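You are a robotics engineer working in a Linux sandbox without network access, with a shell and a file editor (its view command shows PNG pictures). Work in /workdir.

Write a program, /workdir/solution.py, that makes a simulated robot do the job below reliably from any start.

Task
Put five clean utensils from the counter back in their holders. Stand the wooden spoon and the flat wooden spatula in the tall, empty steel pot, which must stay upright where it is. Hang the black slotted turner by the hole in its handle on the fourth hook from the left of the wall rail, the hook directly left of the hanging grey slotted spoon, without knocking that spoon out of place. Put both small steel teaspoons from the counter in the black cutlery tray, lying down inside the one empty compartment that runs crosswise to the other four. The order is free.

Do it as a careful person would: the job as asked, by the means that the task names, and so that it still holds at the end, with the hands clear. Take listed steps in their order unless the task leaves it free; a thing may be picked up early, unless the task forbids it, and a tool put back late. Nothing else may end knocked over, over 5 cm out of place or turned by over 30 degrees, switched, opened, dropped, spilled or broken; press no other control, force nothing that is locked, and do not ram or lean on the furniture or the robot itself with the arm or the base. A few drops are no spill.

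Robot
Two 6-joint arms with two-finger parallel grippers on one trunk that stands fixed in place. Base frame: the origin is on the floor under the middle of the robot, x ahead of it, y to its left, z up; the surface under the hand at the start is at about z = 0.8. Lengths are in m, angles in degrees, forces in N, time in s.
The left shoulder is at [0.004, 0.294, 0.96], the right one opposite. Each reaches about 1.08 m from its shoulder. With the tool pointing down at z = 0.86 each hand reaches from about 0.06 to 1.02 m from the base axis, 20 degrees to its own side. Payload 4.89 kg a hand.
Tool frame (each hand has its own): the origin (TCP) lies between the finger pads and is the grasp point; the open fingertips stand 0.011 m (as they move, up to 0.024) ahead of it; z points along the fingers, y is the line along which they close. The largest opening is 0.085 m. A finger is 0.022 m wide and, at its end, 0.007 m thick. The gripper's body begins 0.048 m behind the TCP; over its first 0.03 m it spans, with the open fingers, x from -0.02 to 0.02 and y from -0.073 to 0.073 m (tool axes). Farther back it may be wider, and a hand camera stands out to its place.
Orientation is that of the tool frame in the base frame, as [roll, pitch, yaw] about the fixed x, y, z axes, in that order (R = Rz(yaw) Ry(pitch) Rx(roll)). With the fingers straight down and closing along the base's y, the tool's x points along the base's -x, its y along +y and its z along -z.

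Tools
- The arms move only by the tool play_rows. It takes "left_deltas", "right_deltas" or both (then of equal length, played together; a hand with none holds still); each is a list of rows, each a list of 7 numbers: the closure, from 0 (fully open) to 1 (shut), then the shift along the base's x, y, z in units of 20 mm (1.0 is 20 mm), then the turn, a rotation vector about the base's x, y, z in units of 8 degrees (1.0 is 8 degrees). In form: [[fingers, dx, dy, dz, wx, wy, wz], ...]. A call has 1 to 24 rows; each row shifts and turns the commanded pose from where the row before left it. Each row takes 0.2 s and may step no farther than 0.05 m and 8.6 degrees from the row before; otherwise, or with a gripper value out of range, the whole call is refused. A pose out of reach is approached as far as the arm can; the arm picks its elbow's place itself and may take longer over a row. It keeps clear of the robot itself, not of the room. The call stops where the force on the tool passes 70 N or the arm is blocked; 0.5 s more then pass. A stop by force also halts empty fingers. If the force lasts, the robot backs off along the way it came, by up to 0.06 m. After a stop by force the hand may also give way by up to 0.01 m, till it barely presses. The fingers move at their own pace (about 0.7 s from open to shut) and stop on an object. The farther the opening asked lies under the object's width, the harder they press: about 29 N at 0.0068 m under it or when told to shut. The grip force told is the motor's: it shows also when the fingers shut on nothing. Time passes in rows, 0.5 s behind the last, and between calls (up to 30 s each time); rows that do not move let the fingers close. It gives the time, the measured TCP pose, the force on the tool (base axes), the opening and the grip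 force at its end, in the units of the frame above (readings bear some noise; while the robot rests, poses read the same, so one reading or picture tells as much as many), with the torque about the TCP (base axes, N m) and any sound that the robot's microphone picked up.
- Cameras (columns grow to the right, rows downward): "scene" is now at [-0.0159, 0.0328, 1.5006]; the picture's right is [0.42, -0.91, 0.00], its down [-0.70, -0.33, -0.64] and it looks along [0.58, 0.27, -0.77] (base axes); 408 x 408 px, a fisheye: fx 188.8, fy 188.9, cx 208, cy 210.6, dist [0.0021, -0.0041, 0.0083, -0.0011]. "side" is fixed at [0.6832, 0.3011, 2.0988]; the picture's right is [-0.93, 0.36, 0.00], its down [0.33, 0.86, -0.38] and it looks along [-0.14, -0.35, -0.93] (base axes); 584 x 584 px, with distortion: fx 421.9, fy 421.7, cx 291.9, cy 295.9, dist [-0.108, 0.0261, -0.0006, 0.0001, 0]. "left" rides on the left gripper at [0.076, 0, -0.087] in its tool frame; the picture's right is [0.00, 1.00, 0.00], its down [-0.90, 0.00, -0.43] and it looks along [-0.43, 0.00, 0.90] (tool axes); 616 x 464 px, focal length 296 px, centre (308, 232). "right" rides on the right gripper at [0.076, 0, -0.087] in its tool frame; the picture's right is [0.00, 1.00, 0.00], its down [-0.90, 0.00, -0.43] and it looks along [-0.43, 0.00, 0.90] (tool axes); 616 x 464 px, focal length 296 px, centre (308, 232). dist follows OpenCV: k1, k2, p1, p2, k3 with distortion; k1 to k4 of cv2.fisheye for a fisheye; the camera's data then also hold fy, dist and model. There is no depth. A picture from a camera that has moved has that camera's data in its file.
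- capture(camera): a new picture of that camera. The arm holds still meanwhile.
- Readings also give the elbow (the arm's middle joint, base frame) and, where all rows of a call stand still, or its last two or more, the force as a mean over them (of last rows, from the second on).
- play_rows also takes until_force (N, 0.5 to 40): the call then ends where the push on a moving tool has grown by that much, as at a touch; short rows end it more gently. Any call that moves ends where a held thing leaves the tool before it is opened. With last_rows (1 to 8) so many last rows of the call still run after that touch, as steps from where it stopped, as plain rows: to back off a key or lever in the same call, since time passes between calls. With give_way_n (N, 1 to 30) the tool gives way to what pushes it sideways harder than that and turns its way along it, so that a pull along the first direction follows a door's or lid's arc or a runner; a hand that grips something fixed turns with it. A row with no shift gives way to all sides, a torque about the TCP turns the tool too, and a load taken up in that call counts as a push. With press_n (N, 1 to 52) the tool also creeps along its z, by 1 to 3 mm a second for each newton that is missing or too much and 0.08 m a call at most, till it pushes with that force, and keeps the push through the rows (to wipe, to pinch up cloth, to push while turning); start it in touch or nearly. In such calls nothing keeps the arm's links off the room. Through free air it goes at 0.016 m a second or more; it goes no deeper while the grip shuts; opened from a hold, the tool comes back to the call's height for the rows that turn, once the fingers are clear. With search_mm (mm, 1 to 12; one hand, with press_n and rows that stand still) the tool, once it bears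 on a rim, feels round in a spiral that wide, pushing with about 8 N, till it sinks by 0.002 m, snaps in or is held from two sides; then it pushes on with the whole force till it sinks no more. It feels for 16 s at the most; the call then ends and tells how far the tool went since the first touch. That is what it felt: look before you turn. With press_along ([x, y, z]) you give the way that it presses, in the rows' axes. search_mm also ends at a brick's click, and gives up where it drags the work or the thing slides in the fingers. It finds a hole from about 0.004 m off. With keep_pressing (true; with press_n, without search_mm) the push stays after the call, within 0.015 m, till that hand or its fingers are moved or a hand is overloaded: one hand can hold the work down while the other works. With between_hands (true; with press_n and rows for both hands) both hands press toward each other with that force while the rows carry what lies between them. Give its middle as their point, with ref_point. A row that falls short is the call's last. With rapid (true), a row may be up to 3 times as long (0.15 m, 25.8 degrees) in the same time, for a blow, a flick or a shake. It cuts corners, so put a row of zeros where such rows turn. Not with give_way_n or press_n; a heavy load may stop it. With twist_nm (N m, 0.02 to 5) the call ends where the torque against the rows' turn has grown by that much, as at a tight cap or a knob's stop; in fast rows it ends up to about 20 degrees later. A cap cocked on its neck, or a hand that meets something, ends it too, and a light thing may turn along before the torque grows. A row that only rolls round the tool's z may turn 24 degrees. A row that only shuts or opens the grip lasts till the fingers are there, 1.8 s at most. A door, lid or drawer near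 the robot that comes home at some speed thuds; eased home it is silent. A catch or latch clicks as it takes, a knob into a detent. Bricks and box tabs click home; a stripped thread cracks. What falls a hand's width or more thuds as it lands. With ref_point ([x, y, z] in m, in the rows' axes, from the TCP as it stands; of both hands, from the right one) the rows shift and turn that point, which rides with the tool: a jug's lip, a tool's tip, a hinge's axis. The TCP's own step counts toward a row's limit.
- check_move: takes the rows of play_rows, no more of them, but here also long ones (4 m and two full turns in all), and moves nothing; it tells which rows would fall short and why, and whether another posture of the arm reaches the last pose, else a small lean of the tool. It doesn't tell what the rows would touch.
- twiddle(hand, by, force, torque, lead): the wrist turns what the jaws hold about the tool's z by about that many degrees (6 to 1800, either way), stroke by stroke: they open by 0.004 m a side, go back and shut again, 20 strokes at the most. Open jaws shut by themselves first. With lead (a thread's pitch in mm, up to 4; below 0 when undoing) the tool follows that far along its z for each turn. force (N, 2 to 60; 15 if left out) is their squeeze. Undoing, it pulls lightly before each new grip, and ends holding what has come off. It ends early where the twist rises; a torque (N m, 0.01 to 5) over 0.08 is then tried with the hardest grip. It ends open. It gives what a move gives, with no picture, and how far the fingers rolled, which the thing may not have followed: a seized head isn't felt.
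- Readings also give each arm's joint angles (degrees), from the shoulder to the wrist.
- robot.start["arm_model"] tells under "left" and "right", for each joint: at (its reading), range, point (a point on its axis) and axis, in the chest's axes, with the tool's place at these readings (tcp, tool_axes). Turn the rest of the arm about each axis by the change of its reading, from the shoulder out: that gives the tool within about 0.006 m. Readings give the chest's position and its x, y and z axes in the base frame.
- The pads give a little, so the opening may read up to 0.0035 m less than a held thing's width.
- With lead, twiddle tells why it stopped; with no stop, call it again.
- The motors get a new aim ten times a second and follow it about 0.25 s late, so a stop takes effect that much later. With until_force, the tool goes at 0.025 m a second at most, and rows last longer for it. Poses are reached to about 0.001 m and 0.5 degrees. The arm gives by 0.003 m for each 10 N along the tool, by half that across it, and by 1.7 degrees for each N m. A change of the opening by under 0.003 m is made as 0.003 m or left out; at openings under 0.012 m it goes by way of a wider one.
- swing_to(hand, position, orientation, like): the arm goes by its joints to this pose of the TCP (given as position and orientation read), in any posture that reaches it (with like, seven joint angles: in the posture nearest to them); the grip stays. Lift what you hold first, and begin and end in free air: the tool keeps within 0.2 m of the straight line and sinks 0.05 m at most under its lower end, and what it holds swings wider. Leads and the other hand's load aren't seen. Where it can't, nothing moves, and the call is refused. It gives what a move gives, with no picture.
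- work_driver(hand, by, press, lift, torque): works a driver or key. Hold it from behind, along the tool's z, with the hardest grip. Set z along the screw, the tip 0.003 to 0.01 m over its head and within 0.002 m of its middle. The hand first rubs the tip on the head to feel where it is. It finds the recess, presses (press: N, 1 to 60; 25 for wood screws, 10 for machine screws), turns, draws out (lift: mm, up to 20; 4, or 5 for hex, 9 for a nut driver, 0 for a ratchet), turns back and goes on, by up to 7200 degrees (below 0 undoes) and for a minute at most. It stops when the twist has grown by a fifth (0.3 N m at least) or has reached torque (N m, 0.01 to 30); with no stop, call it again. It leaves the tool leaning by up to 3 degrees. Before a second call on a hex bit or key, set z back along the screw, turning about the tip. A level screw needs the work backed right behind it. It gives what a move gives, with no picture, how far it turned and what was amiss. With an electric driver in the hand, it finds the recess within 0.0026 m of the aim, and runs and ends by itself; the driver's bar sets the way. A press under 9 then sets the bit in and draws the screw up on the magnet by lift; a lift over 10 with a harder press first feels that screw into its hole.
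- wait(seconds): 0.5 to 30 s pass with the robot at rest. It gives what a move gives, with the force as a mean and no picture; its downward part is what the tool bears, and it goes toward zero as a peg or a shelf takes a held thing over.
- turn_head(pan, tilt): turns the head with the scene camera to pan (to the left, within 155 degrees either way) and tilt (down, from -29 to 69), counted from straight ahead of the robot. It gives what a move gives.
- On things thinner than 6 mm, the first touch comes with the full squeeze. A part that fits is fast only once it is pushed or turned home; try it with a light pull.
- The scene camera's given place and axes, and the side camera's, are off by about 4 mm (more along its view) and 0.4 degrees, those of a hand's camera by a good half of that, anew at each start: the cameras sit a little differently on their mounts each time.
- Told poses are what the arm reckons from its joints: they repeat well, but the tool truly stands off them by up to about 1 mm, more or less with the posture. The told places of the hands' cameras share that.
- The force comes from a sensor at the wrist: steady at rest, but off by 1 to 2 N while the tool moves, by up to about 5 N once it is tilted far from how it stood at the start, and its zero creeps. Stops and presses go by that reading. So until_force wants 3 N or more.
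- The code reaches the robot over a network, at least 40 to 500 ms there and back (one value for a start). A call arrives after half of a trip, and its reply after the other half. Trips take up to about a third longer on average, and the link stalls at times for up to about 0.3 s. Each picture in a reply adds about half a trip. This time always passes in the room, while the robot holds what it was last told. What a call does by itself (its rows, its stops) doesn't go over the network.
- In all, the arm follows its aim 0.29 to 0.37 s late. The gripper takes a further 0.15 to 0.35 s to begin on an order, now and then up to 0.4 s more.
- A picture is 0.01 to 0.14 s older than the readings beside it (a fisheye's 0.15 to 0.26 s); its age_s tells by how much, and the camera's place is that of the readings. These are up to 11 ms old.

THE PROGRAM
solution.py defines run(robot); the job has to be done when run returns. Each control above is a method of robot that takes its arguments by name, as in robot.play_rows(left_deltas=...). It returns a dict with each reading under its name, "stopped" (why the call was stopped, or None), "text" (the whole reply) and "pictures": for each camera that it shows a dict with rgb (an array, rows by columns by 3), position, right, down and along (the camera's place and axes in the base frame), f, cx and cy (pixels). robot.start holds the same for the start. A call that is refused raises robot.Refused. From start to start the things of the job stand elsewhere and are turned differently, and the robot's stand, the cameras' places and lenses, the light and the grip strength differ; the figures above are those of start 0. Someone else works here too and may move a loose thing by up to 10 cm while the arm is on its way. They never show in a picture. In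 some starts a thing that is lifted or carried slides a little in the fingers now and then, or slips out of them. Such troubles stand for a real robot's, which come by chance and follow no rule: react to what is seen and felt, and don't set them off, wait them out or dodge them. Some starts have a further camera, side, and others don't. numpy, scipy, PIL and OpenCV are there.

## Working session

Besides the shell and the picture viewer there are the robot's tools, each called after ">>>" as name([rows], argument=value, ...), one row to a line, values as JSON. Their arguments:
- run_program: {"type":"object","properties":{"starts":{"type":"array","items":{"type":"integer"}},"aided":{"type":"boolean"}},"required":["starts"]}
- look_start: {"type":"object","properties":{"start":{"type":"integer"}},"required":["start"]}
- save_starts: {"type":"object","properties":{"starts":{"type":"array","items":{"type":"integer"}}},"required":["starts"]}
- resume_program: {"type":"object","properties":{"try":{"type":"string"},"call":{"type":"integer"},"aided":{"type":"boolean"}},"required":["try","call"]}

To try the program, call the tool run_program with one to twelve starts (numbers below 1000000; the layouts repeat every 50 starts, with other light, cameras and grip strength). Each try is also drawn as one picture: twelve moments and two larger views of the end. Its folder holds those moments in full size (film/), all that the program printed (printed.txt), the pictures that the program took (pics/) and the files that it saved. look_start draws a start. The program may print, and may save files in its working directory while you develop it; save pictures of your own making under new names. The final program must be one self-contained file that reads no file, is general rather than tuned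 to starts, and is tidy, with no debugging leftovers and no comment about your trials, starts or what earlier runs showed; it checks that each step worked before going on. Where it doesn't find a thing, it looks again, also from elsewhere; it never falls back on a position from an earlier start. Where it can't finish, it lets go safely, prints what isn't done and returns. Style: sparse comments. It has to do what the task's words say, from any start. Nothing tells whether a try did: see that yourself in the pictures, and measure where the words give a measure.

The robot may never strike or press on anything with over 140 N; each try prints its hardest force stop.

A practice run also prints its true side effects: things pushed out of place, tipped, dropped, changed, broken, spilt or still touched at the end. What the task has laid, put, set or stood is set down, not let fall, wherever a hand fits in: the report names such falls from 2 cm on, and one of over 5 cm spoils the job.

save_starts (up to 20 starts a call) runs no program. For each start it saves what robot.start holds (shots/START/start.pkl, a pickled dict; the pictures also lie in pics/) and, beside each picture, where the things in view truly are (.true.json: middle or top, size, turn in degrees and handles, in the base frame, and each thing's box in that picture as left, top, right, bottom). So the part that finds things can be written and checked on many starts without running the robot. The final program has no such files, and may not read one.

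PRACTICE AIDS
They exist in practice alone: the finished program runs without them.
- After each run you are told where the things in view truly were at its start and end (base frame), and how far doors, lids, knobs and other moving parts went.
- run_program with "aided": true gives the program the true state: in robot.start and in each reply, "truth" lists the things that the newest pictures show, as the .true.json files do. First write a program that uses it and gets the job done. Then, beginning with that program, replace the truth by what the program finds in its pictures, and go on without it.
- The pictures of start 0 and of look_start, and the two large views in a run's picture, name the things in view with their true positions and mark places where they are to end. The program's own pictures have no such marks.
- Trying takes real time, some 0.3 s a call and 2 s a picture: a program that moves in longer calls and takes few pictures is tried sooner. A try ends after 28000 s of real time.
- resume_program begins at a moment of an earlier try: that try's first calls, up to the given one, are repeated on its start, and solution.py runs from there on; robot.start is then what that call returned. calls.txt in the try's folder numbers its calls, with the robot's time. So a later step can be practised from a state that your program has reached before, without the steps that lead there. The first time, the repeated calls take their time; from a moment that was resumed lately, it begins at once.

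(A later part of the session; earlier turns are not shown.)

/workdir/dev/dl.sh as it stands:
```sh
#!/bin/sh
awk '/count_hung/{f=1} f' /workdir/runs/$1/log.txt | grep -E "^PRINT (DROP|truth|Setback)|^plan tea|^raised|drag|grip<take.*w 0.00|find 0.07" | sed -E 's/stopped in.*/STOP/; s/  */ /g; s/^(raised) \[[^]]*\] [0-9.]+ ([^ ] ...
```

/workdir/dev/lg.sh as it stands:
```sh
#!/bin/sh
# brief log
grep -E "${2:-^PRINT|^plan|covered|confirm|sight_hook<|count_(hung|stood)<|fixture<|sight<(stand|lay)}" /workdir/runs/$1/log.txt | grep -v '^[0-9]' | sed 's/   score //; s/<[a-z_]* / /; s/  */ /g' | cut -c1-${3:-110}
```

```bash
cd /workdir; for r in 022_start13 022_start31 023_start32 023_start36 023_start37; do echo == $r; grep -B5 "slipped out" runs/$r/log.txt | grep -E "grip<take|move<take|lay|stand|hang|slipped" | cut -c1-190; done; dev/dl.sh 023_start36
```

```text
== 022_start13
181 l move<take [0.5627 0.0292 0.8254] err [0.4 0.  0.1] F [ 0.7 -0.1  0. ] w 0.0205 j7 26.4  
183 l grip<take [0.5627 0.0292 0.8254] err [0.3 0.  0.1] F [ 0.3 -0.5  0.1] w 0.0072 j7 26.4  
186 l move<take [0.5624 0.0293 0.9592] err [-0.3  0.1  0.3] F [-0.2  0.2 -0.7] w 0.0072 j7 26.5  
189 l grip<play [ 0.5624 -0.0646  0.9588] err [-0.1  0.  -0.1] F [ 0.1  0.4 -0.2] w 0.014 j7 36.1  
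189 l move<lay [ 0.5624 -0.0646  0.9588] err [153.2  75.5  -0.4] F [ 0.1  0.4 -0.2] w 0.014 j7 36.1  
PRINT Setback: the teaspoon slipped out
== 022_start31
shot 29 lay left
190 l move<lay [ 0.4133 -0.0907  0.8942] err [0.1 0.  0.5] F [-0.3  0.7 -0.2] w 0.007 j7 47.8  
194 l grip<play [ 0.4137 -0.0909  0.8619] err [0.  0.  0.1] F [-0.3  0.4  0.3] w 0.014 j7 47.8  
194 l feel<lay [ 0.4137 -0.0909  0.8619] err [ 0.5 -0.2 37.2] F [-0.3  0.4  0.3] w 0.014 j7 47.8  
PRINT Setback: the teaspoon slipped out
== 023_start32
292 l move<take [0.5737 0.1319 0.8255] err [0.1 0.2 0.5] F [-0.4  0.  -0.1] w 0.0196 j7 11.0  
294 l grip<take [0.5737 0.132  0.8254] err [0.1 0.3 0.3] F [-0.2  0.2  0. ] w 0.0072 j7 11.5  
297 l move<take [0.5731 0.1322 0.9589] err [-0.6  0.2  0. ] F [ 0.2 -0.1 -0.4] w 0.0072 j7 11.5  
302 l grip<play [ 0.3631 -0.0415  0.9588] err [ 0.3  0.  -0.2] F [0.  0.3 0. ] w 0.014 j7 47.8  
302 l move<lay [ 0.3631 -0.0415  0.9588] err [ 0.2  0.5 -0.1] F [0.  0.3 0. ] w 0.014 j7 47.8  
PRINT Setback: the teaspoon slipped out
== 023_start36
171 r move<take [ 0.6222 -0.1422  0.8257] err [ 0.2 -0.1  0. ] F [ 0.3 -0.3  0.2] w 0.0195 j7 -51.4  
172 r grip<take [ 0.6222 -0.1422  0.8257] err [ 0.1 -0.1  0. ] F [ 0.3 -0.4  0. ] w 0.0071 j7 -51.4  
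175 r move<take [ 0.6215 -0.1426  0.9587] err [-0.7 -0.4 -0.2] F [ 0.6 -0.1 -0.1] w 0.0071 j7 -51.4  
181 r grip<play [ 0.3617 -0.0911  0.9588] err [ 0.   0.1 -0.1] F [ 0.7 -0.3 -0.5] w 0.0139 j7 24.5  
181 r move<lay [ 0.3617 -0.0911  0.9588] err [-0.8  0.2  0.1] F [ 0.7 -0.3 -0.5] w 0.0139 j7 24.5  
PRINT Setback: the teaspoon slipped out
355 l feel<take [0.6707 0.1254 0.8238] err [ 0.1 -0.3  4.9] F [-0.4  0.   1.2] w 0.0208 j7 33.3 stopped in row 7 (left hand): the force on the tool changed by as much as was asked; the c 
357 l move<take [0.6707 0.1257 0.8245] err [ 0.   0.3 -0.1] F [-0.4 -0.2  0.2] w 0.0208 j7 33.3  
358 l grip<take [0.6707 0.1257 0.8244] err [ 0.   0.2 -0.2] F [-0.2 -0.1  0.2] w 0.0077 j7 33.3  
362 l grip<play [0.6705 0.1259 0.9315] err [0.  0.  0.1] F [-0.4 -0.4  0. ] w 0.0139 j7 33.3  
362 l move<take [0.6705 0.1259 0.9315] err [ -0.2   0.2 -27.4] F [-0.4 -0.4  0. ] w 0.0139 j7 33.3  
PRINT Setback: the teaspoon slipped out
453 l feel<take [0.6802 0.1328 0.8238] err [0.4 0.7 4.9] F [-0.1 -0.2  1.5] w 0.0208 j7 19.3 stopped in row 7 (left hand): the force on the tool changed by as much as was asked; the c 
454 l move<take [0.6804 0.1327 0.8247] err [ 0.2 -0.1  0.1] F [ 0.5 -0.3  0.3] w 0.0208 j7 19.3  
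456 l grip<take [0.6804 0.1327 0.8247] err [ 0.1 -0.1  0.1] F [ 0.1 -0.5  0.1] w 0.0081 j7 18.9  
459 l grip<play [0.6806 0.1326 0.9599] err [0.2 0.1 0.2] F [-0.1  0.1 -0.4] w 0.0139 j7 18.9  
459 l move<take [0.6806 0.1326 0.9599] err [ 0.2 -0.1  1. ] F [-0.1  0.1 -0.4] w 0.0139 j7 18.9  
PRINT Setback: the teaspoon slipped out
674 l feel<take [0.3185 0.176  0.8235] err [-0.5  0.1  5. ] F [-0.2  0.4  1.2] w 0.0273 j7 111.5 stopped in row 7 (left hand): the force on the tool changed by as much as was asked; the c 
676 l move<take [0.3189 0.176  0.8244] err [0.4 0.  0.1] F [-0.7  0.8  0.6] w 0.0273 j7 111.5  
677 l grip<take [0.3189 0.176  0.8243] err [ 0.3  0.  -0. ] F [-0.5  0.6  0.8] w 0.0121 j7 111.5  
681 l grip<play [0.3184 0.1762 0.9429] err [ 0.   0.  -0.3] F [-0.6  0.6 -0.5] w 0.0139 j7 111.5  
681 l move<take [0.3184 0.1762 0.9429] err [ -0.5   0.2 -15.6] F [-0.6  0.6 -0.5] w 0.0139 j7 111.5  
PRINT Setback: the wooden spoon slipped out
== 023_start37
180 r feel<take [ 0.6105 -0.2281  0.8246] err [0.3 0.5 5.7] F [0.4 0.1 0.4] w 0.0192 j7 106.2 stopped in row 7 (right hand): the force on the tool changed by as much as was asked; the  
181 r move<take [ 0.6102 -0.228   0.8255] err [-0.3  0.1  0.1] F [ 0.5  0.6 -0.3] w 0.0192 j7 106.2  
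182 r grip<take [ 0.6102 -0.2279  0.8255] err [-0.2  0.2  0.1] F [0.2 0.1 0. ] w 0.0072 j7 105.7  
186 r grip<play [ 0.6106 -0.2285  0.9384] err [0.1 0.  0.1] F [ 0.3 -0.2 -0.1] w 0.014 j7 105.7  
186 r move<take [ 0.6106 -0.2285  0.9384] err [  0.4  -0.6 -20.5] F [ 0.3 -0.2 -0.1] w 0.014 j7 105.7  
PRINT Setback: the teaspoon slipped out
289 r move<lay [ 0.3622 -0.0918  0.9582] err [ 0.6 -0.4 -0.4] F [ 0.5 -0.3 -0.6] w 0.0072 j7 24.6  
shot 37 lay right
292 r grip<play [ 0.3634 -0.0906  0.8936] err [ 0.1 -0.1  0. ] F [ 0.8 -0.2  0.8] w 0.014 j7 24.7  
292 r move<lay [ 0.3634 -0.0906  0.8936] err [ 0.4  0.1 -0.1] F [ 0.8 -0.2  0.8] w 0.014 j7 24.7  
PRINT Setback: the teaspoon slipped out
plan teaspoon [ 0.6172 -0.1515 0.8 244.9388 0. ] right (0, -0.01, (0, 0)) 7.7
w 0.0071
Setback: the teaspoon slipped out
raised 0.15@(0.414,-0.087,0.801,-177,-2) 0.07@(0.459,-0.114,0.798,172,-4)
find 3.08@(0.610,0.092,195) 0.58@(0.178,0.489,88)
plan teaspoon [ 0.6101 0.092 0.8 196.2808 0. ] left (0, -0.01, (0, 0)) 7.8
Setback: a finger came down on something at the teaspoon
raised 0.14@(0.413,-0.085,0.803,-177,-2) 0.13@(0.435,-0.077,0.808,-173,5)
find 1.48@(0.654,0.122,198) 0.61@(0.535,0.555,87)
plan teaspoon [ 0.6525 0.1199 0.8 197.7289 0. ] left (0, -0.019, (0, 0)) 7.4
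w 0.0077
Setback: the teaspoon slipped out
raised 0.45@(0.660,0.131,0.798,-173,0) 0.12@(0.533,0.140,0.832,-172,-19)
raised 0.08@(0.397,-0.054,0.842,-177,4) 0.06@(0.458,-0.124,0.837,-180,5)
find 1.22@(0.660,0.131,186) 0.99@(0.534,0.638,266)
plan teaspoon [ 0.6608 0.1305 0.8 187.8569 0. ] left (0, -0.019, (0, 0)) 7.4
w 0.0081
Setback: the teaspoon slipped out
raised 0.62@(0.708,0.068,0.798,175,2) 0.38@(0.672,0.069,0.811,179,-9)
raised 0.21@(0.248,-0.171,0.842,-91,8) 0.17@(0.249,-0.195,0.845,-90,8)
find 2.73@(0.706,0.067,177) 0.69@(0.177,0.488,88)
plan teaspoon [ 0.7081 0.0663 0.8 175.4872 0. ] left (0, 0.0, (0, 0)) 7.4
w 0.0065
Setback: the wooden spoon slipped out
raised 0.10@(0.440,0.221,0.889,-168,24) 0.04@(0.425,0.175,0.848,72,17)
```

>>> run_program(starts=[100,101,102,103,104,105,106,107,108,111])

```text
start 100: the program ran to its end; ended at 749 s after 307 calls; force stops 0; side effects: none; picture: runs/024_start100/film.png
truly, at the start (base frame, m): wooden spoon middle [0.32, 0.12, 0.808], turned -90.0 degrees; oil pot top [0.511, 0.197, 0.804], turned -5.0 degrees; wooden spatula middle [0.24, 0.12, 0.806], turned -90.0 degrees; turner middle [0.54, -0.01, 0.81], turned -180.0 degrees; fourth utensil rail hook top [0.887, -0.057, 1.405], turned -90.0 degrees; teaspoon middle [0.663, 0.157, 0.807], turned 89.0 degrees; cutlery tray top [0.39, -0.092, 0.804], turned 0.0 degrees; teaspoon middle [0.584, -0.215, 0.807], turned -100.0 degrees; slotted spoon middle [0.888, -0.15, 1.247], turned 173.0 degrees
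truly, at the end (base frame, m): wooden spoon middle [0.549, 0.195, 0.933], turned -178.0 degrees; oil pot top [0.51, 0.197, 0.804], turned -5.0 degrees; wooden spatula middle [0.556, 0.178, 0.914], turned 162.0 degrees; turner middle [0.89, -0.057, 1.246], turned -5.0 degrees; fourth utensil rail hook top [0.887, -0.057, 1.405], turned -90.0 degrees; teaspoon middle [0.428, -0.092, 0.811], turned 5.0 degrees; cutlery tray top [0.39, -0.092, 0.804], turned 0.0 degrees; teaspoon middle [0.359, -0.091, 0.811], turned -173.0 degrees; slotted spoon middle [0.888, -0.15, 1.247], turned 173.0 degrees; right burner knob middle [0.511, 0.557, 0.858], turned to -0.0 degrees (shut 0.0, open 170.0); middle burner knob middle [0.517, 0.72, 0.858], turned to -0.0 degrees (shut 0.0, open 170.0); pan support middle [0.632, 0.511, 0.912], turned -94.0 degrees; fried thigh middle [0.615, 0.739, 0.938], turned -90.0 degrees; fried drumstick middle [0.565, 0.788, 0.936], turned -90.0 degrees; sponge middle [0.488, -0.445, 0.816]; mesh colander middle [0.609, 0.798, 0.945], turned -90.0 degrees
truly, parts that move: right burner knob turns from 0 (shut) to 170 (open) degrees: -0 at the start, -0 to -0 on the way, -0 at the end; middle burner knob turns from 0 (shut) to 170 (open) degrees: -0 at the start, -0 to -0 on the way, -0 at the end; socket switch turns from -7 (shut) to 7 (open) degrees: -7 at the start, -7 to -7 on the way, -7 at the end; second socket switch turns from -7 (shut) to 7 (open) degrees: 7 at the start, 7 to 7 on the way, 7 at the end; kitchen scale tare button slides from 0 (shut) to 2 (open) mm: -0 at the start, -0 to -0 on the way, -0 at the end; top right unit drawer slides from 0 (shut) to 595 (open) mm: 0 at the start, 0 to 0 on the way, 0 at the end
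Done: the turner on its hook
Setback: the teaspoon slipped out
Done: both teaspoons in the tray
Setback: the wooden spatula slipped out
Setback: the wooden spoon slipped out
Setback: the wooden spoon slipped out
Done: the wooden spoon and spatula in the pot

start 101: the program ran to its end; ended at 398 s after 181 calls; force stops 0; side effects: none; picture: runs/024_start101/film.png
truly, at the start (base frame, m): wooden spoon middle [0.387, 0.269, 0.808], turned -89.0 degrees; oil pot top [0.524, 0.265, 0.804], turned -40.0 degrees; wooden spatula middle [0.29, 0.17, 0.806], turned -90.0 degrees; turner middle [0.59, 0.04, 0.81], turned 180.0 degrees; fourth utensil rail hook top [0.937, -0.007, 1.405], turned -90.0 degrees; teaspoon middle [0.55, 0.13, 0.807], turned 180.0 degrees; cutlery tray top [0.44, -0.042, 0.804], turned 0.0 degrees; teaspoon middle [0.63, -0.211, 0.807], turned -95.0 degrees; slotted spoon middle [0.938, -0.1, 1.247], turned 173.0 degrees
truly, at the end (base frame, m): wooden spoon middle [0.56, 0.268, 0.933], turned -170.0 degrees; oil pot top [0.522, 0.265, 0.804], turned -40.0 degrees; wooden spatula middle [0.57, 0.253, 0.914], turned 169.0 degrees; turner middle [0.94, -0.007, 1.246], turned -3.0 degrees; fourth utensil rail hook top [0.937, -0.007, 1.405], turned -90.0 degrees; teaspoon middle [0.404, -0.04, 0.811], turned -172.0 degrees; cutlery tray top [0.44, -0.042, 0.804], turned 0.0 degrees; teaspoon middle [0.481, -0.044, 0.811], turned -172.0 degrees; slotted spoon middle [0.938, -0.1, 1.247], turned 173.0 degrees; right burner knob middle [0.561, 0.607, 0.858], turned to -0.0 degrees (shut 0.0, open 170.0); pan support middle [0.682, 0.561, 0.912], turned -94.0 degrees; middle burner knob middle [0.567, 0.77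, 0.858], turned to -0.0 degrees (shut 0.0, open 170.0); sponge middle [0.538, -0.395, 0.816]; fried thigh middle [0.666, 0.789, 0.938], turned -90.0 degrees; fried drumstick middle [0.615, 0.838, 0.936], turned -90.0 degrees; mesh colander middle [0.659, 0.848, 0.945], turned -90.0 degrees
truly, parts that move: right burner knob turns from 0 (shut) to 170 (open) degrees: -0 at the start, -0 to -0 on the way, -0 at the end; middle burner knob turns from 0 (shut) to 170 (open) degrees: -0 at the start, -0 to -0 on the way, -0 at the end; kitchen scale tare button slides from 0 (shut) to 2 (open) mm: -0 at the start, -0 to -0 on the way, -0 at the end; socket switch turns from -7 (shut) to 7 (open) degrees: -7 at the start, -7 to -7 on the way, -7 at the end; top right unit drawer slides from 0 (shut) to 595 (open) mm: 0 at the start, 0 to 0 on the way, 0 at the end; second socket switch turns from -7 (shut) to 7 (open) degrees: 7 at the start, 7 to 7 on the way, 7 at the end
Done: the turner on its hook
Done: both teaspoons in the tray
Done: the wooden spoon and spatula in the pot

start 102: the program ran to its end; ended at 460 s after 193 calls; force stops 0; side effects: none; picture: runs/024_start102/film.png
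truly, at the start (base frame, m): wooden spoon middle [0.32, 0.12, 0.808], turned -90.0 degrees; oil pot top [0.554, 0.218, 0.804], turned 5.0 degrees; wooden spatula middle [0.235, 0.168, 0.806], turned 84.0 degrees; turner middle [0.54, -0.01, 0.81], turned 180.0 degrees; fourth utensil rail hook top [0.887, -0.057, 1.405], turned -90.0 degrees; teaspoon middle [0.566, 0.096, 0.807], turned 170.0 degrees; cutlery tray top [0.39, -0.092, 0.804], turned 0.0 degrees; teaspoon middle [0.598, -0.154, 0.807], turned 93.0 degrees; slotted spoon middle [0.888, -0.15, 1.247], turned 173.0 degrees
truly, at the end (base frame, m): wooden spoon middle [0.592, 0.221, 0.932], turned -175.0 degrees; oil pot top [0.554, 0.218, 0.804], turned 5.0 degrees; wooden spatula middle [0.601, 0.202, 0.914], turned 165.0 degrees; turner middle [0.889, -0.057, 1.246], turned -7.0 degrees; fourth utensil rail hook top [0.887, -0.057, 1.405], turned -90.0 degrees; teaspoon middle [0.428, -0.095, 0.811], turned -173.0 degrees; cutlery tray top [0.39, -0.092, 0.804], turned 0.0 degrees; teaspoon middle [0.359, -0.088, 0.811], turned -173.0 degrees; slotted spoon middle [0.888, -0.15, 1.247], turned 173.0 degrees; right burner knob middle [0.511, 0.557, 0.858], turned to -0.0 degrees (shut 0.0, open 170.0); middle burner knob middle [0.517, 0.72, 0.858], turned to -0.0 degrees (shut 0.0, open 170.0); pan support middle [0.632, 0.511, 0.912], turned -94.0 degrees; fried thigh middle [0.616, 0.739, 0.938], turned -90.0 degrees; fried drumstick middle [0.565, 0.788, 0.936], turned -90.0 degrees; sponge middle [0.488, -0.445, 0.816]; mesh colander middle [0.609, 0.798, 0.945], turned -90.0 degrees
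truly, parts that move: right burner knob turns from 0 (shut) to 170 (open) degrees: -0 at the start, -0 to -0 on the way, -0 at the end; middle burner knob turns from 0 (shut) to 170 (open) degrees: -0 at the start, -0 to -0 on the way, -0 at the end; socket switch turns from -7 (shut) to 7 (open) degrees: -7 at the start, -7 to -7 on the way, -7 at the end; kitchen scale tare button slides from 0 (shut) to 2 (open) mm: -0 at the start, -0 to -0 on the way, -0 at the end; second socket switch turns from -7 (shut) to 7 (open) degrees: 7 at the start, 7 to 7 on the way, 7 at the end; top right unit drawer slides from 0 (shut) to 595 (open) mm: 0 at the start, 0 to 0 on the way, 0 at the end
Done: the turner on its hook
Setback: the teaspoon slipped out
Done: both teaspoons in the tray
Done: the wooden spoon and spatula in the pot

start 103: the program ran to its end; ended at 384 s after 182 calls; force stops 0; side effects: none; picture: runs/024_start103/film.png
truly, at the start (base frame, m): wooden spoon middle [0.368, 0.134, 0.808], turned -93.0 degrees; oil pot top [0.561, 0.162, 0.804], turned 151.0 degrees; wooden spatula middle [0.29, 0.07, 0.806], turned -90.0 degrees; turner middle [0.59, -0.06, 0.81], turned 180.0 degrees; fourth utensil rail hook top [0.937, -0.107, 1.405], turned -90.0 degrees; teaspoon middle [0.55, 0.03, 0.807], turned 180.0 degrees; cutlery tray top [0.44, -0.142, 0.804], turned 0.0 degrees; teaspoon middle [0.625, -0.224, 0.807], turned 90.0 degrees; slotted spoon middle [0.938, -0.2, 1.247], turned 173.0 degrees; pan support middle [0.682, 0.461, 0.912], turned -94.0 degrees; steel pot for used oil middle [0.561, 0.162, 0.858], turned 151.0 degrees; right burner knob middle [0.561, 0.507, 0.858], turned to -0.0 degrees (shut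 0.0, open 170.0)
truly, at the end (base frame, m): wooden spoon middle [0.6, 0.161, 0.932], turned -179.0 degrees; oil pot top [0.561, 0.162, 0.804], turned 151.0 degrees; wooden spatula middle [0.607, 0.144, 0.914], turned 161.0 degrees; turner middle [0.94, -0.107, 1.246], turned -4.0 degrees; fourth utensil rail hook top [0.937, -0.107, 1.405], turned -90.0 degrees; teaspoon middle [0.4, -0.138, 0.811], turned -169.0 degrees; cutlery tray top [0.44, -0.142, 0.804], turned 0.0 degrees; teaspoon middle [0.48, -0.144, 0.811], turned -175.0 degrees; slotted spoon middle [0.938, -0.2, 1.247], turned 173.0 degrees; right burner knob middle [0.561, 0.507, 0.858], turned to -0.0 degrees (shut 0.0, open 170.0); middle burner knob middle [0.567, 0.67, 0.858], turned to -0.0 degrees (shut 0.0, open 170.0); fried drumstick middle [0.615, 0.738, 0.936], turned -90.0 degrees; fried thigh middle [0.666, 0.689, 0.938], turned -90.0 degrees; sponge middle [0.538, -0.495, 0.816]; mesh colander middle [0.659, 0.748, 0.945], turned -90.0 degrees; pan support middle [0.682, 0.461, 0.912], turned -94.0 degrees
truly, parts that move: right burner knob turns from 0 (shut) to 170 (open) degrees: -0 at the start, -0 to -0 on the way, -0 at the end; middle burner knob turns from 0 (shut) to 170 (open) degrees: -0 at the start, -0 to -0 on the way, -0 at the end; top right unit drawer slides from 0 (shut) to 595 (open) mm: 0 at the start, 0 to 0 on the way, 0 at the end; socket switch turns from -7 (shut) to 7 (open) degrees: -7 at the start, -7 to -7 on the way, -7 at the end; second socket switch turns from -7 (shut) to 7 (open) degrees: 7 at the start, 7 to 7 on the way, 7 at the end; kitchen scale tare button slides from 0 (shut) to 2 (open) mm: -0 at the start, -0 to -0 on the way, -0 at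 the end
Done: the turner on its hook
Done: both teaspoons in the tray
Done: the wooden spoon and spatula in the pot

start 104: the program ran to its end; ended at 560 s after 247 calls; force stops 0; side effects: none; picture: runs/024_start104/film.png
truly, at the start (base frame, m): wooden spoon middle [0.32, 0.12, 0.808], turned -90.0 degrees; oil pot top [0.5, 0.28, 0.804], turned -160.0 degrees; wooden spatula middle [0.24, 0.12, 0.806], turned -90.0 degrees; turner middle [0.522, 0.028, 0.81], turned 177.0 degrees; fourth utensil rail hook top [0.887, -0.057, 1.405], turned -90.0 degrees; teaspoon middle [0.473, 0.108, 0.807], turned 0.0 degrees; cutlery tray top [0.39, -0.092, 0.804], turned 0.0 degrees; teaspoon middle [0.615, -0.16, 0.807], turned 110.0 degrees; slotted spoon middle [0.888, -0.15, 1.247], turned 173.0 degrees
truly, at the end (base frame, m): wooden spoon middle [0.538, 0.282, 0.932], turned -170.0 degrees; oil pot top [0.499, 0.279, 0.804], turned -160.0 degrees; wooden spatula middle [0.547, 0.27, 0.914], turned 171.0 degrees; turner middle [0.889, -0.057, 1.246], turned 1.0 degrees; fourth utensil rail hook top [0.887, -0.057, 1.405], turned -90.0 degrees; teaspoon middle [0.354, -0.092, 0.811], turned -175.0 degrees; cutlery tray top [0.39, -0.092, 0.804], turned 0.0 degrees; teaspoon middle [0.428, -0.095, 0.812], turned -171.0 degrees; slotted spoon middle [0.888, -0.15, 1.247], turned 173.0 degrees; right burner knob middle [0.511, 0.557, 0.858], turned to -0.0 degrees (shut 0.0, open 170.0); middle burner knob middle [0.517, 0.72, 0.858], turned to -0.0 degrees (shut 0.0, open 170.0); pan support middle [0.632, 0.511, 0.912], turned -94.0 degrees; fried thigh middle [0.616, 0.739, 0.938], turned -90.0 degrees; fried drumstick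 middle [0.565, 0.788, 0.936], turned -90.0 degrees; sponge middle [0.488, -0.445, 0.816]; mesh colander middle [0.609, 0.798, 0.945], turned -90.0 degrees
truly, parts that move: right burner knob turns from 0 (shut) to 170 (open) degrees: -0 at the start, -0 to -0 on the way, -0 at the end; middle burner knob turns from 0 (shut) to 170 (open) degrees: -0 at the start, -0 to -0 on the way, -0 at the end; socket switch turns from -7 (shut) to 7 (open) degrees: -7 at the start, -7 to -7 on the way, -7 at the end; second socket switch turns from -7 (shut) to 7 (open) degrees: 7 at the start, 7 to 7 on the way, 7 at the end; kitchen scale tare button slides from 0 (shut) to 2 (open) mm: -0 at the start, -0 to -0 on the way, -0 at the end; top right unit drawer slides from 0 (shut) to 595 (open) mm: 0 at the start, 0 to 0 on the way, 0 at the end; second right unit drawer slides from 0 (shut) to 595 (open) mm: 0 at the start, 0 to 0 on the way, 0 at the end
Done: the turner on its hook
Setback: the teaspoon slipped out
Setback: the teaspoon is not where it was
Done: both teaspoons in the tray
Done: the wooden spoon and spatula in the pot

start 105: the program ran to its end; ended at 398 s after 188 calls; force stops 0; side effects: none; picture: runs/024_start105/film.png
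truly, at the start (base frame, m): wooden spoon middle [0.32, 0.07, 0.808], turned -90.0 degrees; oil pot top [0.542, 0.191, 0.804], turned 88.0 degrees; wooden spatula middle [0.24, 0.07, 0.806], turned -90.0 degrees; turner middle [0.54, -0.06, 0.81], turned 180.0 degrees; fourth utensil rail hook top [0.887, -0.107, 1.405], turned -90.0 degrees; teaspoon middle [0.477, 0.062, 0.807], turned -29.0 degrees; cutlery tray top [0.39, -0.142, 0.804], turned 0.0 degrees; teaspoon middle [0.571, -0.308, 0.807], turned 92.0 degrees; slotted spoon middle [0.888, -0.2, 1.247], turned 173.0 degrees
truly, at the end (base frame, m): wooden spoon middle [0.58, 0.193, 0.931], turned -178.0 degrees; oil pot top [0.541, 0.191, 0.804], turned 89.0 degrees; wooden spatula middle [0.588, 0.174, 0.914], turned 161.0 degrees; turner middle [0.889, -0.107, 1.246], turned -8.0 degrees; fourth utensil rail hook top [0.887, -0.107, 1.405], turned -90.0 degrees; teaspoon middle [0.429, -0.142, 0.811], turned 6.0 degrees; cutlery tray top [0.39, -0.142, 0.804], turned 0.0 degrees; teaspoon middle [0.353, -0.142, 0.811], turned -176.0 degrees; slotted spoon middle [0.888, -0.2, 1.247], turned 173.0 degrees; right burner knob middle [0.511, 0.507, 0.858], turned to -0.0 degrees (shut 0.0, open 170.0); fried drumstick middle [0.565, 0.738, 0.936], turned -90.0 degrees; middle burner knob middle [0.517, 0.67, 0.858], turned to -0.0 degrees (shut 0.0, open 170.0); fried thigh middle [0.616, 0.689, 0.938], turned -90.0 degrees; mesh colander middle [0.609, 0.748, 0.945], turned -90.0 degrees; sponge middle [0.488, -0.495, 0.816]; pan support middle [0.632, 0.461, 0.912], turned -94.0 degrees
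truly, parts that move: right burner knob turns from 0 (shut) to 170 (open) degrees: -0 at the start, -0 to -0 on the way, -0 at the end; middle burner knob turns from 0 (shut) to 170 (open) degrees: -0 at the start, -0 to -0 on the way, -0 at the end; socket switch turns from -7 (shut) to 7 (open) degrees: -7 at the start, -7 to -7 on the way, -7 at the end; second socket switch turns from -7 (shut) to 7 (open) degrees: 7 at the start, 7 to 7 on the way, 7 at the end; top right unit drawer slides from 0 (shut) to 595 (open) mm: 0 at the start, 0 to 0 on the way, 0 at the end; second right unit drawer slides from 0 (shut) to 595 (open) mm: 0 at the start, 0 to 0 on the way, 0 at the end; kitchen scale tare button slides from 0 (shut) to 2 (open) mm: -0 at the start, -0 to -0 on the way, -0 at the end
Done: the turner on its hook
Done: both teaspoons in the tray
Done: the wooden spoon and spatula in the pot

start 106: the program ran to its end; ended at 412 s after 182 calls; force stops 0; side effects: none; picture: runs/024_start106/film.png
truly, at the start (base frame, m): wooden spoon middle [0.32, 0.12, 0.808], turned -90.0 degrees; oil pot top [0.452, 0.269, 0.804], turned 101.0 degrees; wooden spatula middle [0.24, 0.12, 0.806], turned -90.0 degrees; turner middle [0.54, -0.01, 0.81], turned 180.0 degrees; fourth utensil rail hook top [0.887, -0.057, 1.405], turned -90.0 degrees; teaspoon middle [0.523, 0.108, 0.807], turned 126.0 degrees; cutlery tray top [0.39, -0.092, 0.804], turned 0.0 degrees; teaspoon middle [0.636, -0.241, 0.807], turned -76.0 degrees; slotted spoon middle [0.888, -0.15, 1.247], turned 173.0 degrees
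truly, at the end (base frame, m): wooden spoon middle [0.491, 0.272, 0.931], turned -173.0 degrees; oil pot top [0.452, 0.269, 0.804], turned 101.0 degrees; wooden spatula middle [0.5, 0.256, 0.914], turned 167.0 degrees; turner middle [0.888, -0.057, 1.246], turned -6.0 degrees; fourth utensil rail hook top [0.887, -0.057, 1.405], turned -90.0 degrees; teaspoon middle [0.43, -0.094, 0.811], turned -171.0 degrees; cutlery tray top [0.39, -0.092, 0.804], turned 0.0 degrees; teaspoon middle [0.351, -0.091, 0.811], turned -175.0 degrees; slotted spoon middle [0.888, -0.15, 1.247], turned 173.0 degrees; right burner knob middle [0.511, 0.557, 0.858], turned to -0.0 degrees (shut 0.0, open 170.0); middle burner knob middle [0.517, 0.72, 0.858], turned to -0.0 degrees (shut 0.0, open 170.0); pan support middle [0.632, 0.511, 0.912], turned -94.0 degrees; fried thigh middle [0.616, 0.739, 0.938], turned -90.0 degrees; fried drumstick middle [0.565, 0.788, 0.936], turned -90.0 degrees; sponge middle [0.488, -0.445, 0.816]; mesh colander middle [0.609, 0.798, 0.945], turned -90.0 degrees
truly, parts that move: right burner knob turns from 0 (shut) to 170 (open) degrees: -0 at the start, -0 to -0 on the way, -0 at the end; middle burner knob turns from 0 (shut) to 170 (open) degrees: -0 at the start, -0 to -0 on the way, -0 at the end; socket switch turns from -7 (shut) to 7 (open) degrees: -7 at the start, -7 to -7 on the way, -7 at the end; second socket switch turns from -7 (shut) to 7 (open) degrees: 7 at the start, 7 to 7 on the way, 7 at the end; kitchen scale tare button slides from 0 (shut) to 2 (open) mm: -0 at the start, -0 to -0 on the way, -0 at the end; top right unit drawer slides from 0 (shut) to 595 (open) mm: 0 at the start, 0 to 0 on the way, 0 at the end
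Done: the turner on its hook
Done: both teaspoons in the tray
Done: the wooden spoon and spatula in the pot

start 107: the program ran to its end; ended at 428 s after 195 calls; force stops 0; side effects: none; picture: runs/024_start107/film.png
truly, at the start (base frame, m): wooden spoon middle [0.32, 0.17, 0.808], turned -90.0 degrees; oil pot top [0.497, 0.317, 0.804], turned 12.0 degrees; wooden spatula middle [0.24, 0.17, 0.806], turned -90.0 degrees; turner middle [0.54, 0.04, 0.81], turned 180.0 degrees; fourth utensil rail hook top [0.887, -0.007, 1.405], turned -90.0 degrees; teaspoon middle [0.653, 0.208, 0.807], turned -102.0 degrees; cutlery tray top [0.39, -0.042, 0.804], turned 0.0 degrees; teaspoon middle [0.59, -0.117, 0.807], turned 78.0 degrees; slotted spoon middle [0.888, -0.1, 1.247], turned 173.0 degrees
truly, at the end (base frame, m): wooden spoon middle [0.535, 0.324, 0.932], turned -165.0 degrees; oil pot top [0.497, 0.317, 0.804], turned 12.0 degrees; wooden spatula middle [0.546, 0.31, 0.914], turned 174.0 degrees; turner middle [0.89, -0.007, 1.246], turned -7.0 degrees; fourth utensil rail hook top [0.887, -0.007, 1.405], turned -90.0 degrees; teaspoon middle [0.43, -0.043, 0.811], turned 164.0 degrees; cutlery tray top [0.39, -0.042, 0.804], turned 0.0 degrees; teaspoon middle [0.353, -0.044, 0.811], turned -179.0 degrees; slotted spoon middle [0.888, -0.1, 1.247], turned 173.0 degrees; right burner knob middle [0.511, 0.607, 0.858], turned to -0.0 degrees (shut 0.0, open 170.0); pan support middle [0.632, 0.561, 0.912], turned -94.0 degrees; middle burner knob middle [0.517, 0.77, 0.858], turned to -0.0 degrees (shut 0.0, open 170.0); fried thigh middle [0.616, 0.789, 0.938], turned -90.0 degrees; fried drumstick middle [0.565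, 0.838, 0.936], turned -90.0 degrees; sponge middle [0.488, -0.395, 0.816]; onion sliver middle [0.673, 0.697, 0.896], turned 82.0 degrees
truly, parts that move: right burner knob turns from 0 (shut) to 170 (open) degrees: -0 at the start, -0 to -0 on the way, -0 at the end; middle burner knob turns from 0 (shut) to 170 (open) degrees: -0 at the start, -0 to -0 on the way, -0 at the end; kitchen scale tare button slides from 0 (shut) to 2 (open) mm: -0 at the start, -0 to -0 on the way, -0 at the end; second socket switch turns from -7 (shut) to 7 (open) degrees: 7 at the start, 7 to 7 on the way, 7 at the end; socket switch turns from -7 (shut) to 7 (open) degrees: -7 at the start, -7 to -7 on the way, -7 at the end; top right unit drawer slides from 0 (shut) to 595 (open) mm: 0 at the start, 0 to 0 on the way, 0 at the end
Done: the turner on its hook
Setback: the teaspoon slipped out
Done: both teaspoons in the tray
Done: the wooden spoon and spatula in the pot

start 108: the program ran to its end; ended at 541 s after 215 calls; force stops 0; side effects: none; picture: runs/024_start108/film.png
truly, at the start (base frame, m): wooden spoon middle [0.32, 0.12, 0.808], turned -90.0 degrees; oil pot top [0.449, 0.234, 0.804], turned 105.0 degrees; wooden spatula middle [0.24, 0.12, 0.806], turned -90.0 degrees; turner middle [0.54, -0.01, 0.81], turned -180.0 degrees; fourth utensil rail hook top [0.887, -0.057, 1.405], turned -90.0 degrees; teaspoon middle [0.572, 0.087, 0.807], turned 23.0 degrees; cutlery tray top [0.39, -0.092, 0.804], turned 0.0 degrees; teaspoon middle [0.602, -0.218, 0.807], turned -110.0 degrees; slotted spoon middle [0.888, -0.15, 1.247], turned 173.0 degrees
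truly, at the end (base frame, m): wooden spoon middle [0.486, 0.234, 0.932], turned -178.0 degrees; oil pot top [0.447, 0.235, 0.804], turned 106.0 degrees; wooden spatula middle [0.493, 0.217, 0.914], turned 162.0 degrees; turner middle [0.888, -0.057, 1.246], turned -10.0 degrees; fourth utensil rail hook top [0.887, -0.057, 1.405], turned -90.0 degrees; teaspoon middle [0.432, -0.094, 0.811], turned -172.0 degrees; cutlery tray top [0.39, -0.092, 0.804], turned 0.0 degrees; teaspoon middle [0.353, -0.088, 0.811], turned -178.0 degrees; slotted spoon middle [0.888, -0.15, 1.247], turned 173.0 degrees; right burner knob middle [0.511, 0.557, 0.858], turned to -0.0 degrees (shut 0.0, open 170.0); middle burner knob middle [0.517, 0.72, 0.858], turned to -0.0 degrees (shut 0.0, open 170.0); pan support middle [0.632, 0.511, 0.912], turned -94.0 degrees; fried thigh middle [0.615, 0.739, 0.938], turned -90.0 degrees; fried drumstick middle [0.565, 0.788, 0.936], turned -90.0 degrees; sponge middle [0.488, -0.445, 0.816]; mesh colander middle [0.609, 0.798, 0.945], turned -90.0 degrees
truly, parts that move: right burner knob turns from 0 (shut) to 170 (open) degrees: -0 at the start, -0 to -0 on the way, -0 at the end; middle burner knob turns from 0 (shut) to 170 (open) degrees: -0 at the start, -0 to -0 on the way, -0 at the end; second socket switch turns from -7 (shut) to 7 (open) degrees: 7 at the start, 7 to 7 on the way, 7 at the end; kitchen scale tare button slides from 0 (shut) to 2 (open) mm: -0 at the start, -0 to -0 on the way, -0 at the end; socket switch turns from -7 (shut) to 7 (open) degrees: -7 at the start, -7 to -7 on the way, -7 at the end; top right unit drawer slides from 0 (shut) to 595 (open) mm: 0 at the start, 0 to 0 on the way, 0 at the end
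Done: the turner on its hook
Setback: the grip failed at the teaspoon
Done: both teaspoons in the tray
Done: the wooden spoon and spatula in the pot

start 111: the program ran to its end; ended at 459 s after 212 calls; force stops 0; side effects: none; picture: runs/024_start111/film.png
truly, at the start (base frame, m): wooden spoon middle [0.414, 0.209, 0.808], turned -102.0 degrees; oil pot top [0.559, 0.211, 0.804], turned -102.0 degrees; wooden spatula middle [0.29, 0.12, 0.806], turned -90.0 degrees; turner middle [0.59, -0.01, 0.81], turned 180.0 degrees; fourth utensil rail hook top [0.937, -0.057, 1.405], turned -90.0 degrees; teaspoon middle [0.686, 0.242, 0.807], turned 103.0 degrees; cutlery tray top [0.44, -0.092, 0.804], turned 0.0 degrees; teaspoon middle [0.676, -0.266, 0.807], turned 82.0 degrees; slotted spoon middle [0.938, -0.15, 1.247], turned 173.0 degrees
truly, at the end (base frame, m): wooden spoon middle [0.599, 0.208, 0.931], turned -176.0 degrees; oil pot top [0.557, 0.21, 0.804], turned -102.0 degrees; wooden spatula middle [0.606, 0.2, 0.914], turned 168.0 degrees; turner middle [0.94, -0.057, 1.246], turned 4.0 degrees; fourth utensil rail hook top [0.937, -0.057, 1.405], turned -90.0 degrees; teaspoon middle [0.479, -0.091, 0.811], turned 175.0 degrees; cutlery tray top [0.44, -0.092, 0.804], turned 0.0 degrees; teaspoon middle [0.402, -0.096, 0.811], turned 167.0 degrees; slotted spoon middle [0.938, -0.15, 1.247], turned 173.0 degrees; right burner knob middle [0.561, 0.557, 0.858], turned to -0.0 degrees (shut 0.0, open 170.0); middle burner knob middle [0.567, 0.72, 0.858], turned to -0.0 degrees (shut 0.0, open 170.0); fried drumstick middle [0.615, 0.788, 0.936], turned -90.0 degrees; pan support middle [0.682, 0.511, 0.912],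 turned -94.0 degrees; sponge middle [0.538, -0.445, 0.816]; fried thigh middle [0.666, 0.739, 0.938], turned -90.0 degrees; mesh colander middle [0.659, 0.798, 0.945], turned -90.0 degrees
truly, parts that move: right burner knob turns from 0 (shut) to 170 (open) degrees: -0 at the start, -0 to -0 on the way, -0 at the end; middle burner knob turns from 0 (shut) to 170 (open) degrees: -0 at the start, -0 to -0 on the way, -0 at the end; top right unit drawer slides from 0 (shut) to 595 (open) mm: 0 at the start, 0 to 0 on the way, 0 at the end; socket switch turns from -7 (shut) to 7 (open) degrees: -7 at the start, -7 to -7 on the way, -7 at the end; second socket switch turns from -7 (shut) to 7 (open) degrees: 7 at the start, 7 to 7 on the way, 7 at the end; kitchen scale tare button slides from 0 (shut) to 2 (open) mm: -0 at the start, -0 to -0 on the way, -0 at the end
Done: the turner on its hook
Setback: the teaspoon is not where it was
Done: both teaspoons in the tray
Done: the wooden spoon and spatula in the pot
```

```bash
cd /workdir; cat runs/0{1[5-9],2[2-4]}_*/printed.txt | grep Setback | sort | uniq -c | sort -rn; ls runs | grep -E "^0(1[5-9]|2[2-4])" | wc -l; for r in 024_start100 024_start102 024_start104 024_start107; do echo == $r; grep -B2 "slipped out" runs/$r/log.txt | grep -vE "grip<play|^--" | cut -c1-150; done; grep -h "sight " runs/02[2-4]*/log.txt | grep -v hole | awk '{print}' | sort -k6 | awk '{print $NF}' | sort -n | tr '\n' ' '
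```

```text
     18 Setback: the left arm did not get through: it fell short
     17 Setback: the teaspoon slipped out
     16 Setback: the teaspoon is not where it was
     10 Setback: the right arm did not get through: it fell short
      8 Setback: the right arm did not get through: None
      7 Setback: the hook is out of reach with this grip
      6 Setback: the wooden spoon slipped out
      4 Setback: the wooden spatula slipped out
      3 Setback: the turner is not where it was
      3 Setback: the grip failed at the teaspoon
      3 Setback: row 1 steps farther than a row can; nothing moved
      1 Setback: the wooden spoon has shifted in the fingers
      1 Setback: the wooden spatula is out of reach
      1 Setback: the turner slipped out
      1 Setback: the right arm did not get through: stopped in row 1 (right hand): the held thing left the tool; the commanded pose is now the measured one
      1 Setback: no teaspoon is in sight
      1 Setback: a finger came down on something at the turner
      1 Setback: a finger came down on something at the teaspoon
      1 Setback: -0.16588235294117637 is not a number from 0 to 1
54
== 024_start100
182 r move<lay [ 0.3709 -0.0914  0.8932] err [ 0.   0.  -0.5] F [-0.6  0.1  0.8] w 0.0139 j7 24.6  
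PRINT Setback: the teaspoon slipped out
340 l move<take [0.2404 0.1757 0.9585] err [-0.7  0.5 -0. ] F [-0.3 -0.4 -0.2] w 0.0139 j7 117.5  
PRINT Setback: the wooden spatula slipped out
508 l move<take [0.3218 0.1749 0.9585] err [-0.5  0.1 -0. ] F [-0.5 -0.3 -0.2] w 0.0139 j7 111.1  
PRINT Setback: the wooden spoon slipped out
606 l move<take [0.3237 0.2203 0.9207] err [ -0.3   0.1 -37.8] F [ 0.  -1.3  0.2] w 0.0139 j7 103.8  
PRINT Setback: the wooden spoon slipped out
== 024_start102
189 r move<lay [ 0.3622 -0.0916  0.8931] err [-0.  -0.3 -0.6] F [ 0.1 -0.1  0.9] w 0.014 j7 24.7  
PRINT Setback: the teaspoon slipped out
== 024_start104
163 r move<take [ 0.6179 -0.1693  0.9089] err [  0.    0.1 -50. ] F [-0.7  0.1 -0.5] w 0.014 j7 80.9  
PRINT Setback: the teaspoon slipped out
== 024_start107
176 r feel<lay [ 0.3618 -0.0415  0.8457] err [ 0.2 -0.3 21. ] F [-0.5  0.   0.1] w 0.014 j7 30.3  
PRINT Setback: the teaspoon slipped out
-0.8 -0.7 -0.7 -0.5 -0.5 -0.5 -0.4 -0.3 -0.3 -0.3 -0.2 -0.2 -0.1 -0.1 -0.0 -0.0 -0.0 0.0 0.0 0.0 0.1 0.1 0.1 0.1 0.1 0.1 0.1 0.2 0.2 0.2 0.2 0.3 0.3 0.4 0.4 0.4 0.5 0.5 0.5 0.5 0.5 0.5 0.6 0.8 0.9 1.0 1.9 4.2 
```

```bash
cd /workdir; grep -l "turner slipped" runs/*/printed.txt; for f in $(grep -l "turner slipped" runs/*/printed.txt); do d=$(dirname $f); cat $f; grep -B5 "turner slipped" $d/log.txt | cut -c1-170; dev/lg.sh $(basename $d) '^plan tur|^find 0.16|^raised'; done; grep -h "sight " runs/02[2-4]*/log.txt | grep hole | awk '{gsub(/[][]/," "); if ($3>3||$3<-3||$5>3||$5<-3||$6>3||$6<-3||$2=="False") print}' | head -40
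```

```text
runs/014_start6/printed.txt
runs/019_start27/printed.txt
Setback: the turner slipped out
Done: the turner on its hook
Setback: the teaspoon is not where it was
Setback: the teaspoon is not where it was
Setback: the teaspoon is not where it was
Setback: the teaspoon is not where it was
Setback: the teaspoon is not where it was
Setback: the teaspoon is not where it was
Setback: the teaspoon is not where it was
Not done: both teaspoons in the tray
Setback: the wooden spoon slipped out
Done: the wooden spoon and spatula in the pot
93 r feel<take [ 0.5871 -0.0101  0.8334] err [-0.2  0.6  0.3] F [-0.5  0.4  0.5] w 0.0384 j7 28.2  
95 r feel<take [ 0.5872 -0.0104  0.8247] err [-0.1  0.3  4.6] F [-0.4  0.2  0.8] w 0.0384 j7 28.7 stopped in row 7 (right hand): the force on the tool changed by as much 
97 r move<take [ 0.5874 -0.0107  0.8269] err [ 0.2 -0.3  0.4] F [-0.6  0.4 -0.6] w 0.0384 j7 28.7  
98 r grip<take [ 0.5874 -0.0107  0.8268] err [ 0.1 -0.2  0.2] F [-0.6  0.4 -0.8] w 0.0196 j7 28.7  
100 r move<take [ 0.5873 -0.0106  0.9435] err [ -0.1   0.1 -16.5] F [-0.8  0.4 -0.9] w 0.0 j7 28.7 stopped in row 6 (right hand): the held thing left the tool; the comman
PRINT Setback: the turner slipped out
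find 0.168 5.0 1.99@(0.535,-0.011,180) 0.58@(0.527,-0.188,263) 0.53@(0.255,-0.202,268) 0.53@(0.413,-0.286,88) 
plan turner [ 0.5354 -0.0111 0.8 180.1306] right (0, -0.057, (-25, 0)) 11.8
plan turner [ 0.5362 -0.0105 0.8 180.0594] right (0, -0.057, (-25, 0)) 11.8
find 0.168 4.0 2.34@(0.547,-0.011,180) 0.65@(0.532,-0.195,274) 0.54@(0.756,0.448,175) 0.53@(0.404,-0.286,89) 0
plan turner [ 0.5471 -0.0112 0.8 180.1449] right (0, -0.057, (-25, 0)) 11.8
plan turner [ 0.5466 -0.0115 0.8 180.0383] right (0, -0.057, (-25, 0)) 11.8
Setback: the turner slipped out
Done: the turner on its hook
Setback: the teaspoon slipped out
Setback: the right arm did not get through: stopped in row 1 (right hand): the held thing left the tool; the commanded pose is now the measured one
Setback: the teaspoon is not where it was
Done: both teaspoons in the tray
Done: the wooden spoon and spatula in the pot
93 r feel<take [ 0.6049 -0.0104  0.8349] err [ 0.5 -0.7  0.7] F [ 0.8 -0.9  0.6] w 0.022 j7 27.9  
95 r feel<take [ 0.6042 -0.0101  0.8261] err [-0.2 -0.4  4.9] F [ 0.9 -0.5  0.3] w 0.022 j7 28.0 stopped in row 7 (right hand): the force on the tool changed by as much a
96 r move<take [ 0.6044 -0.0103  0.8281] err [ 0.2 -0.2  0.2] F [ 0.7 -0.5 -0.2] w 0.022 j7 28.0  
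98 r grip<take [ 0.6044 -0.0103  0.8281] err [ 0.2 -0.2  0.1] F [ 1.3 -0.2  0.1] w 0.0088 j7 28.0  
99 r move<take [ 0.6041 -0.0101  0.9056] err [ -0.3   0.2 -54.4] F [ 1.1 -0.5 -0.4] w 0.0 j7 28.0 stopped in row 4 (right hand): the held thing left the tool; the command
PRINT Setback: the turner slipped out
find 0.168 4.7 1.99@(0.586,-0.011,180) 0.53@(0.368,0.129,271) 0.39@(0.294,0.157,97) 0.32@(0.715,0.418,4)
plan turner [ 0.5857 -0.0106 0.8 179.6108] right (0, -0.024, (-25, 0)) 7.8
plan turner [ 0.5857 -0.0103 0.8 179.6108] right (0, -0.024, (-25, 0)) 7.8
find 0.168 4.2 2.30@(0.586,-0.009,179) 0.55@(0.298,0.098,93) 0.50@(0.744,0.450,176) 0.49@(0.370,0.125,272) 0.4
plan turner [ 0.5863 -0.0092 0.8 179.2767] right (0, -0.024, (-25, 0)) 7.8
plan turner [ 0.5863 -0.0107 0.8 179.5662] right (0, -0.024, (-25, 0)) 7.8
   sight True  -2.   0.   3.9  2.1 hole   0.8756 -0.1077  1.4275 
   sight True  -1.9 -0.  -3.6  -0.2 hole   0.8785 -0.0543  1.4181 
   sight True  -1.8  0.  -3.7  0.0 hole   0.8784 -0.1084  1.4179 
   sight True  -3.1  0.  -1.3  -0.4 hole   0.8301 -0.1072  1.4223 
   sight True  -3.4 -0.  -3.1  -0.0 hole   0.833  -0.056   1.4202 
   sight True   0.6 -0.  -1.1  3.7 hole   0.8252 -0.0555  1.4214 
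   sight True  -4.6 -0.  -1.5  -0.4 hole   0.8824 -0.0064  1.4219 
   sight True  -3.6 -0.  -1.5  -0.2 hole   0.8833 -0.1077  1.4214 
   sight True   1.9 -0.  -0.9  3.8 hole   0.8222 -0.0558  1.4223 
   sight True  -4.6 -0.  -2.1  -0.2 hole   0.8815 -0.0572  1.4208 
```

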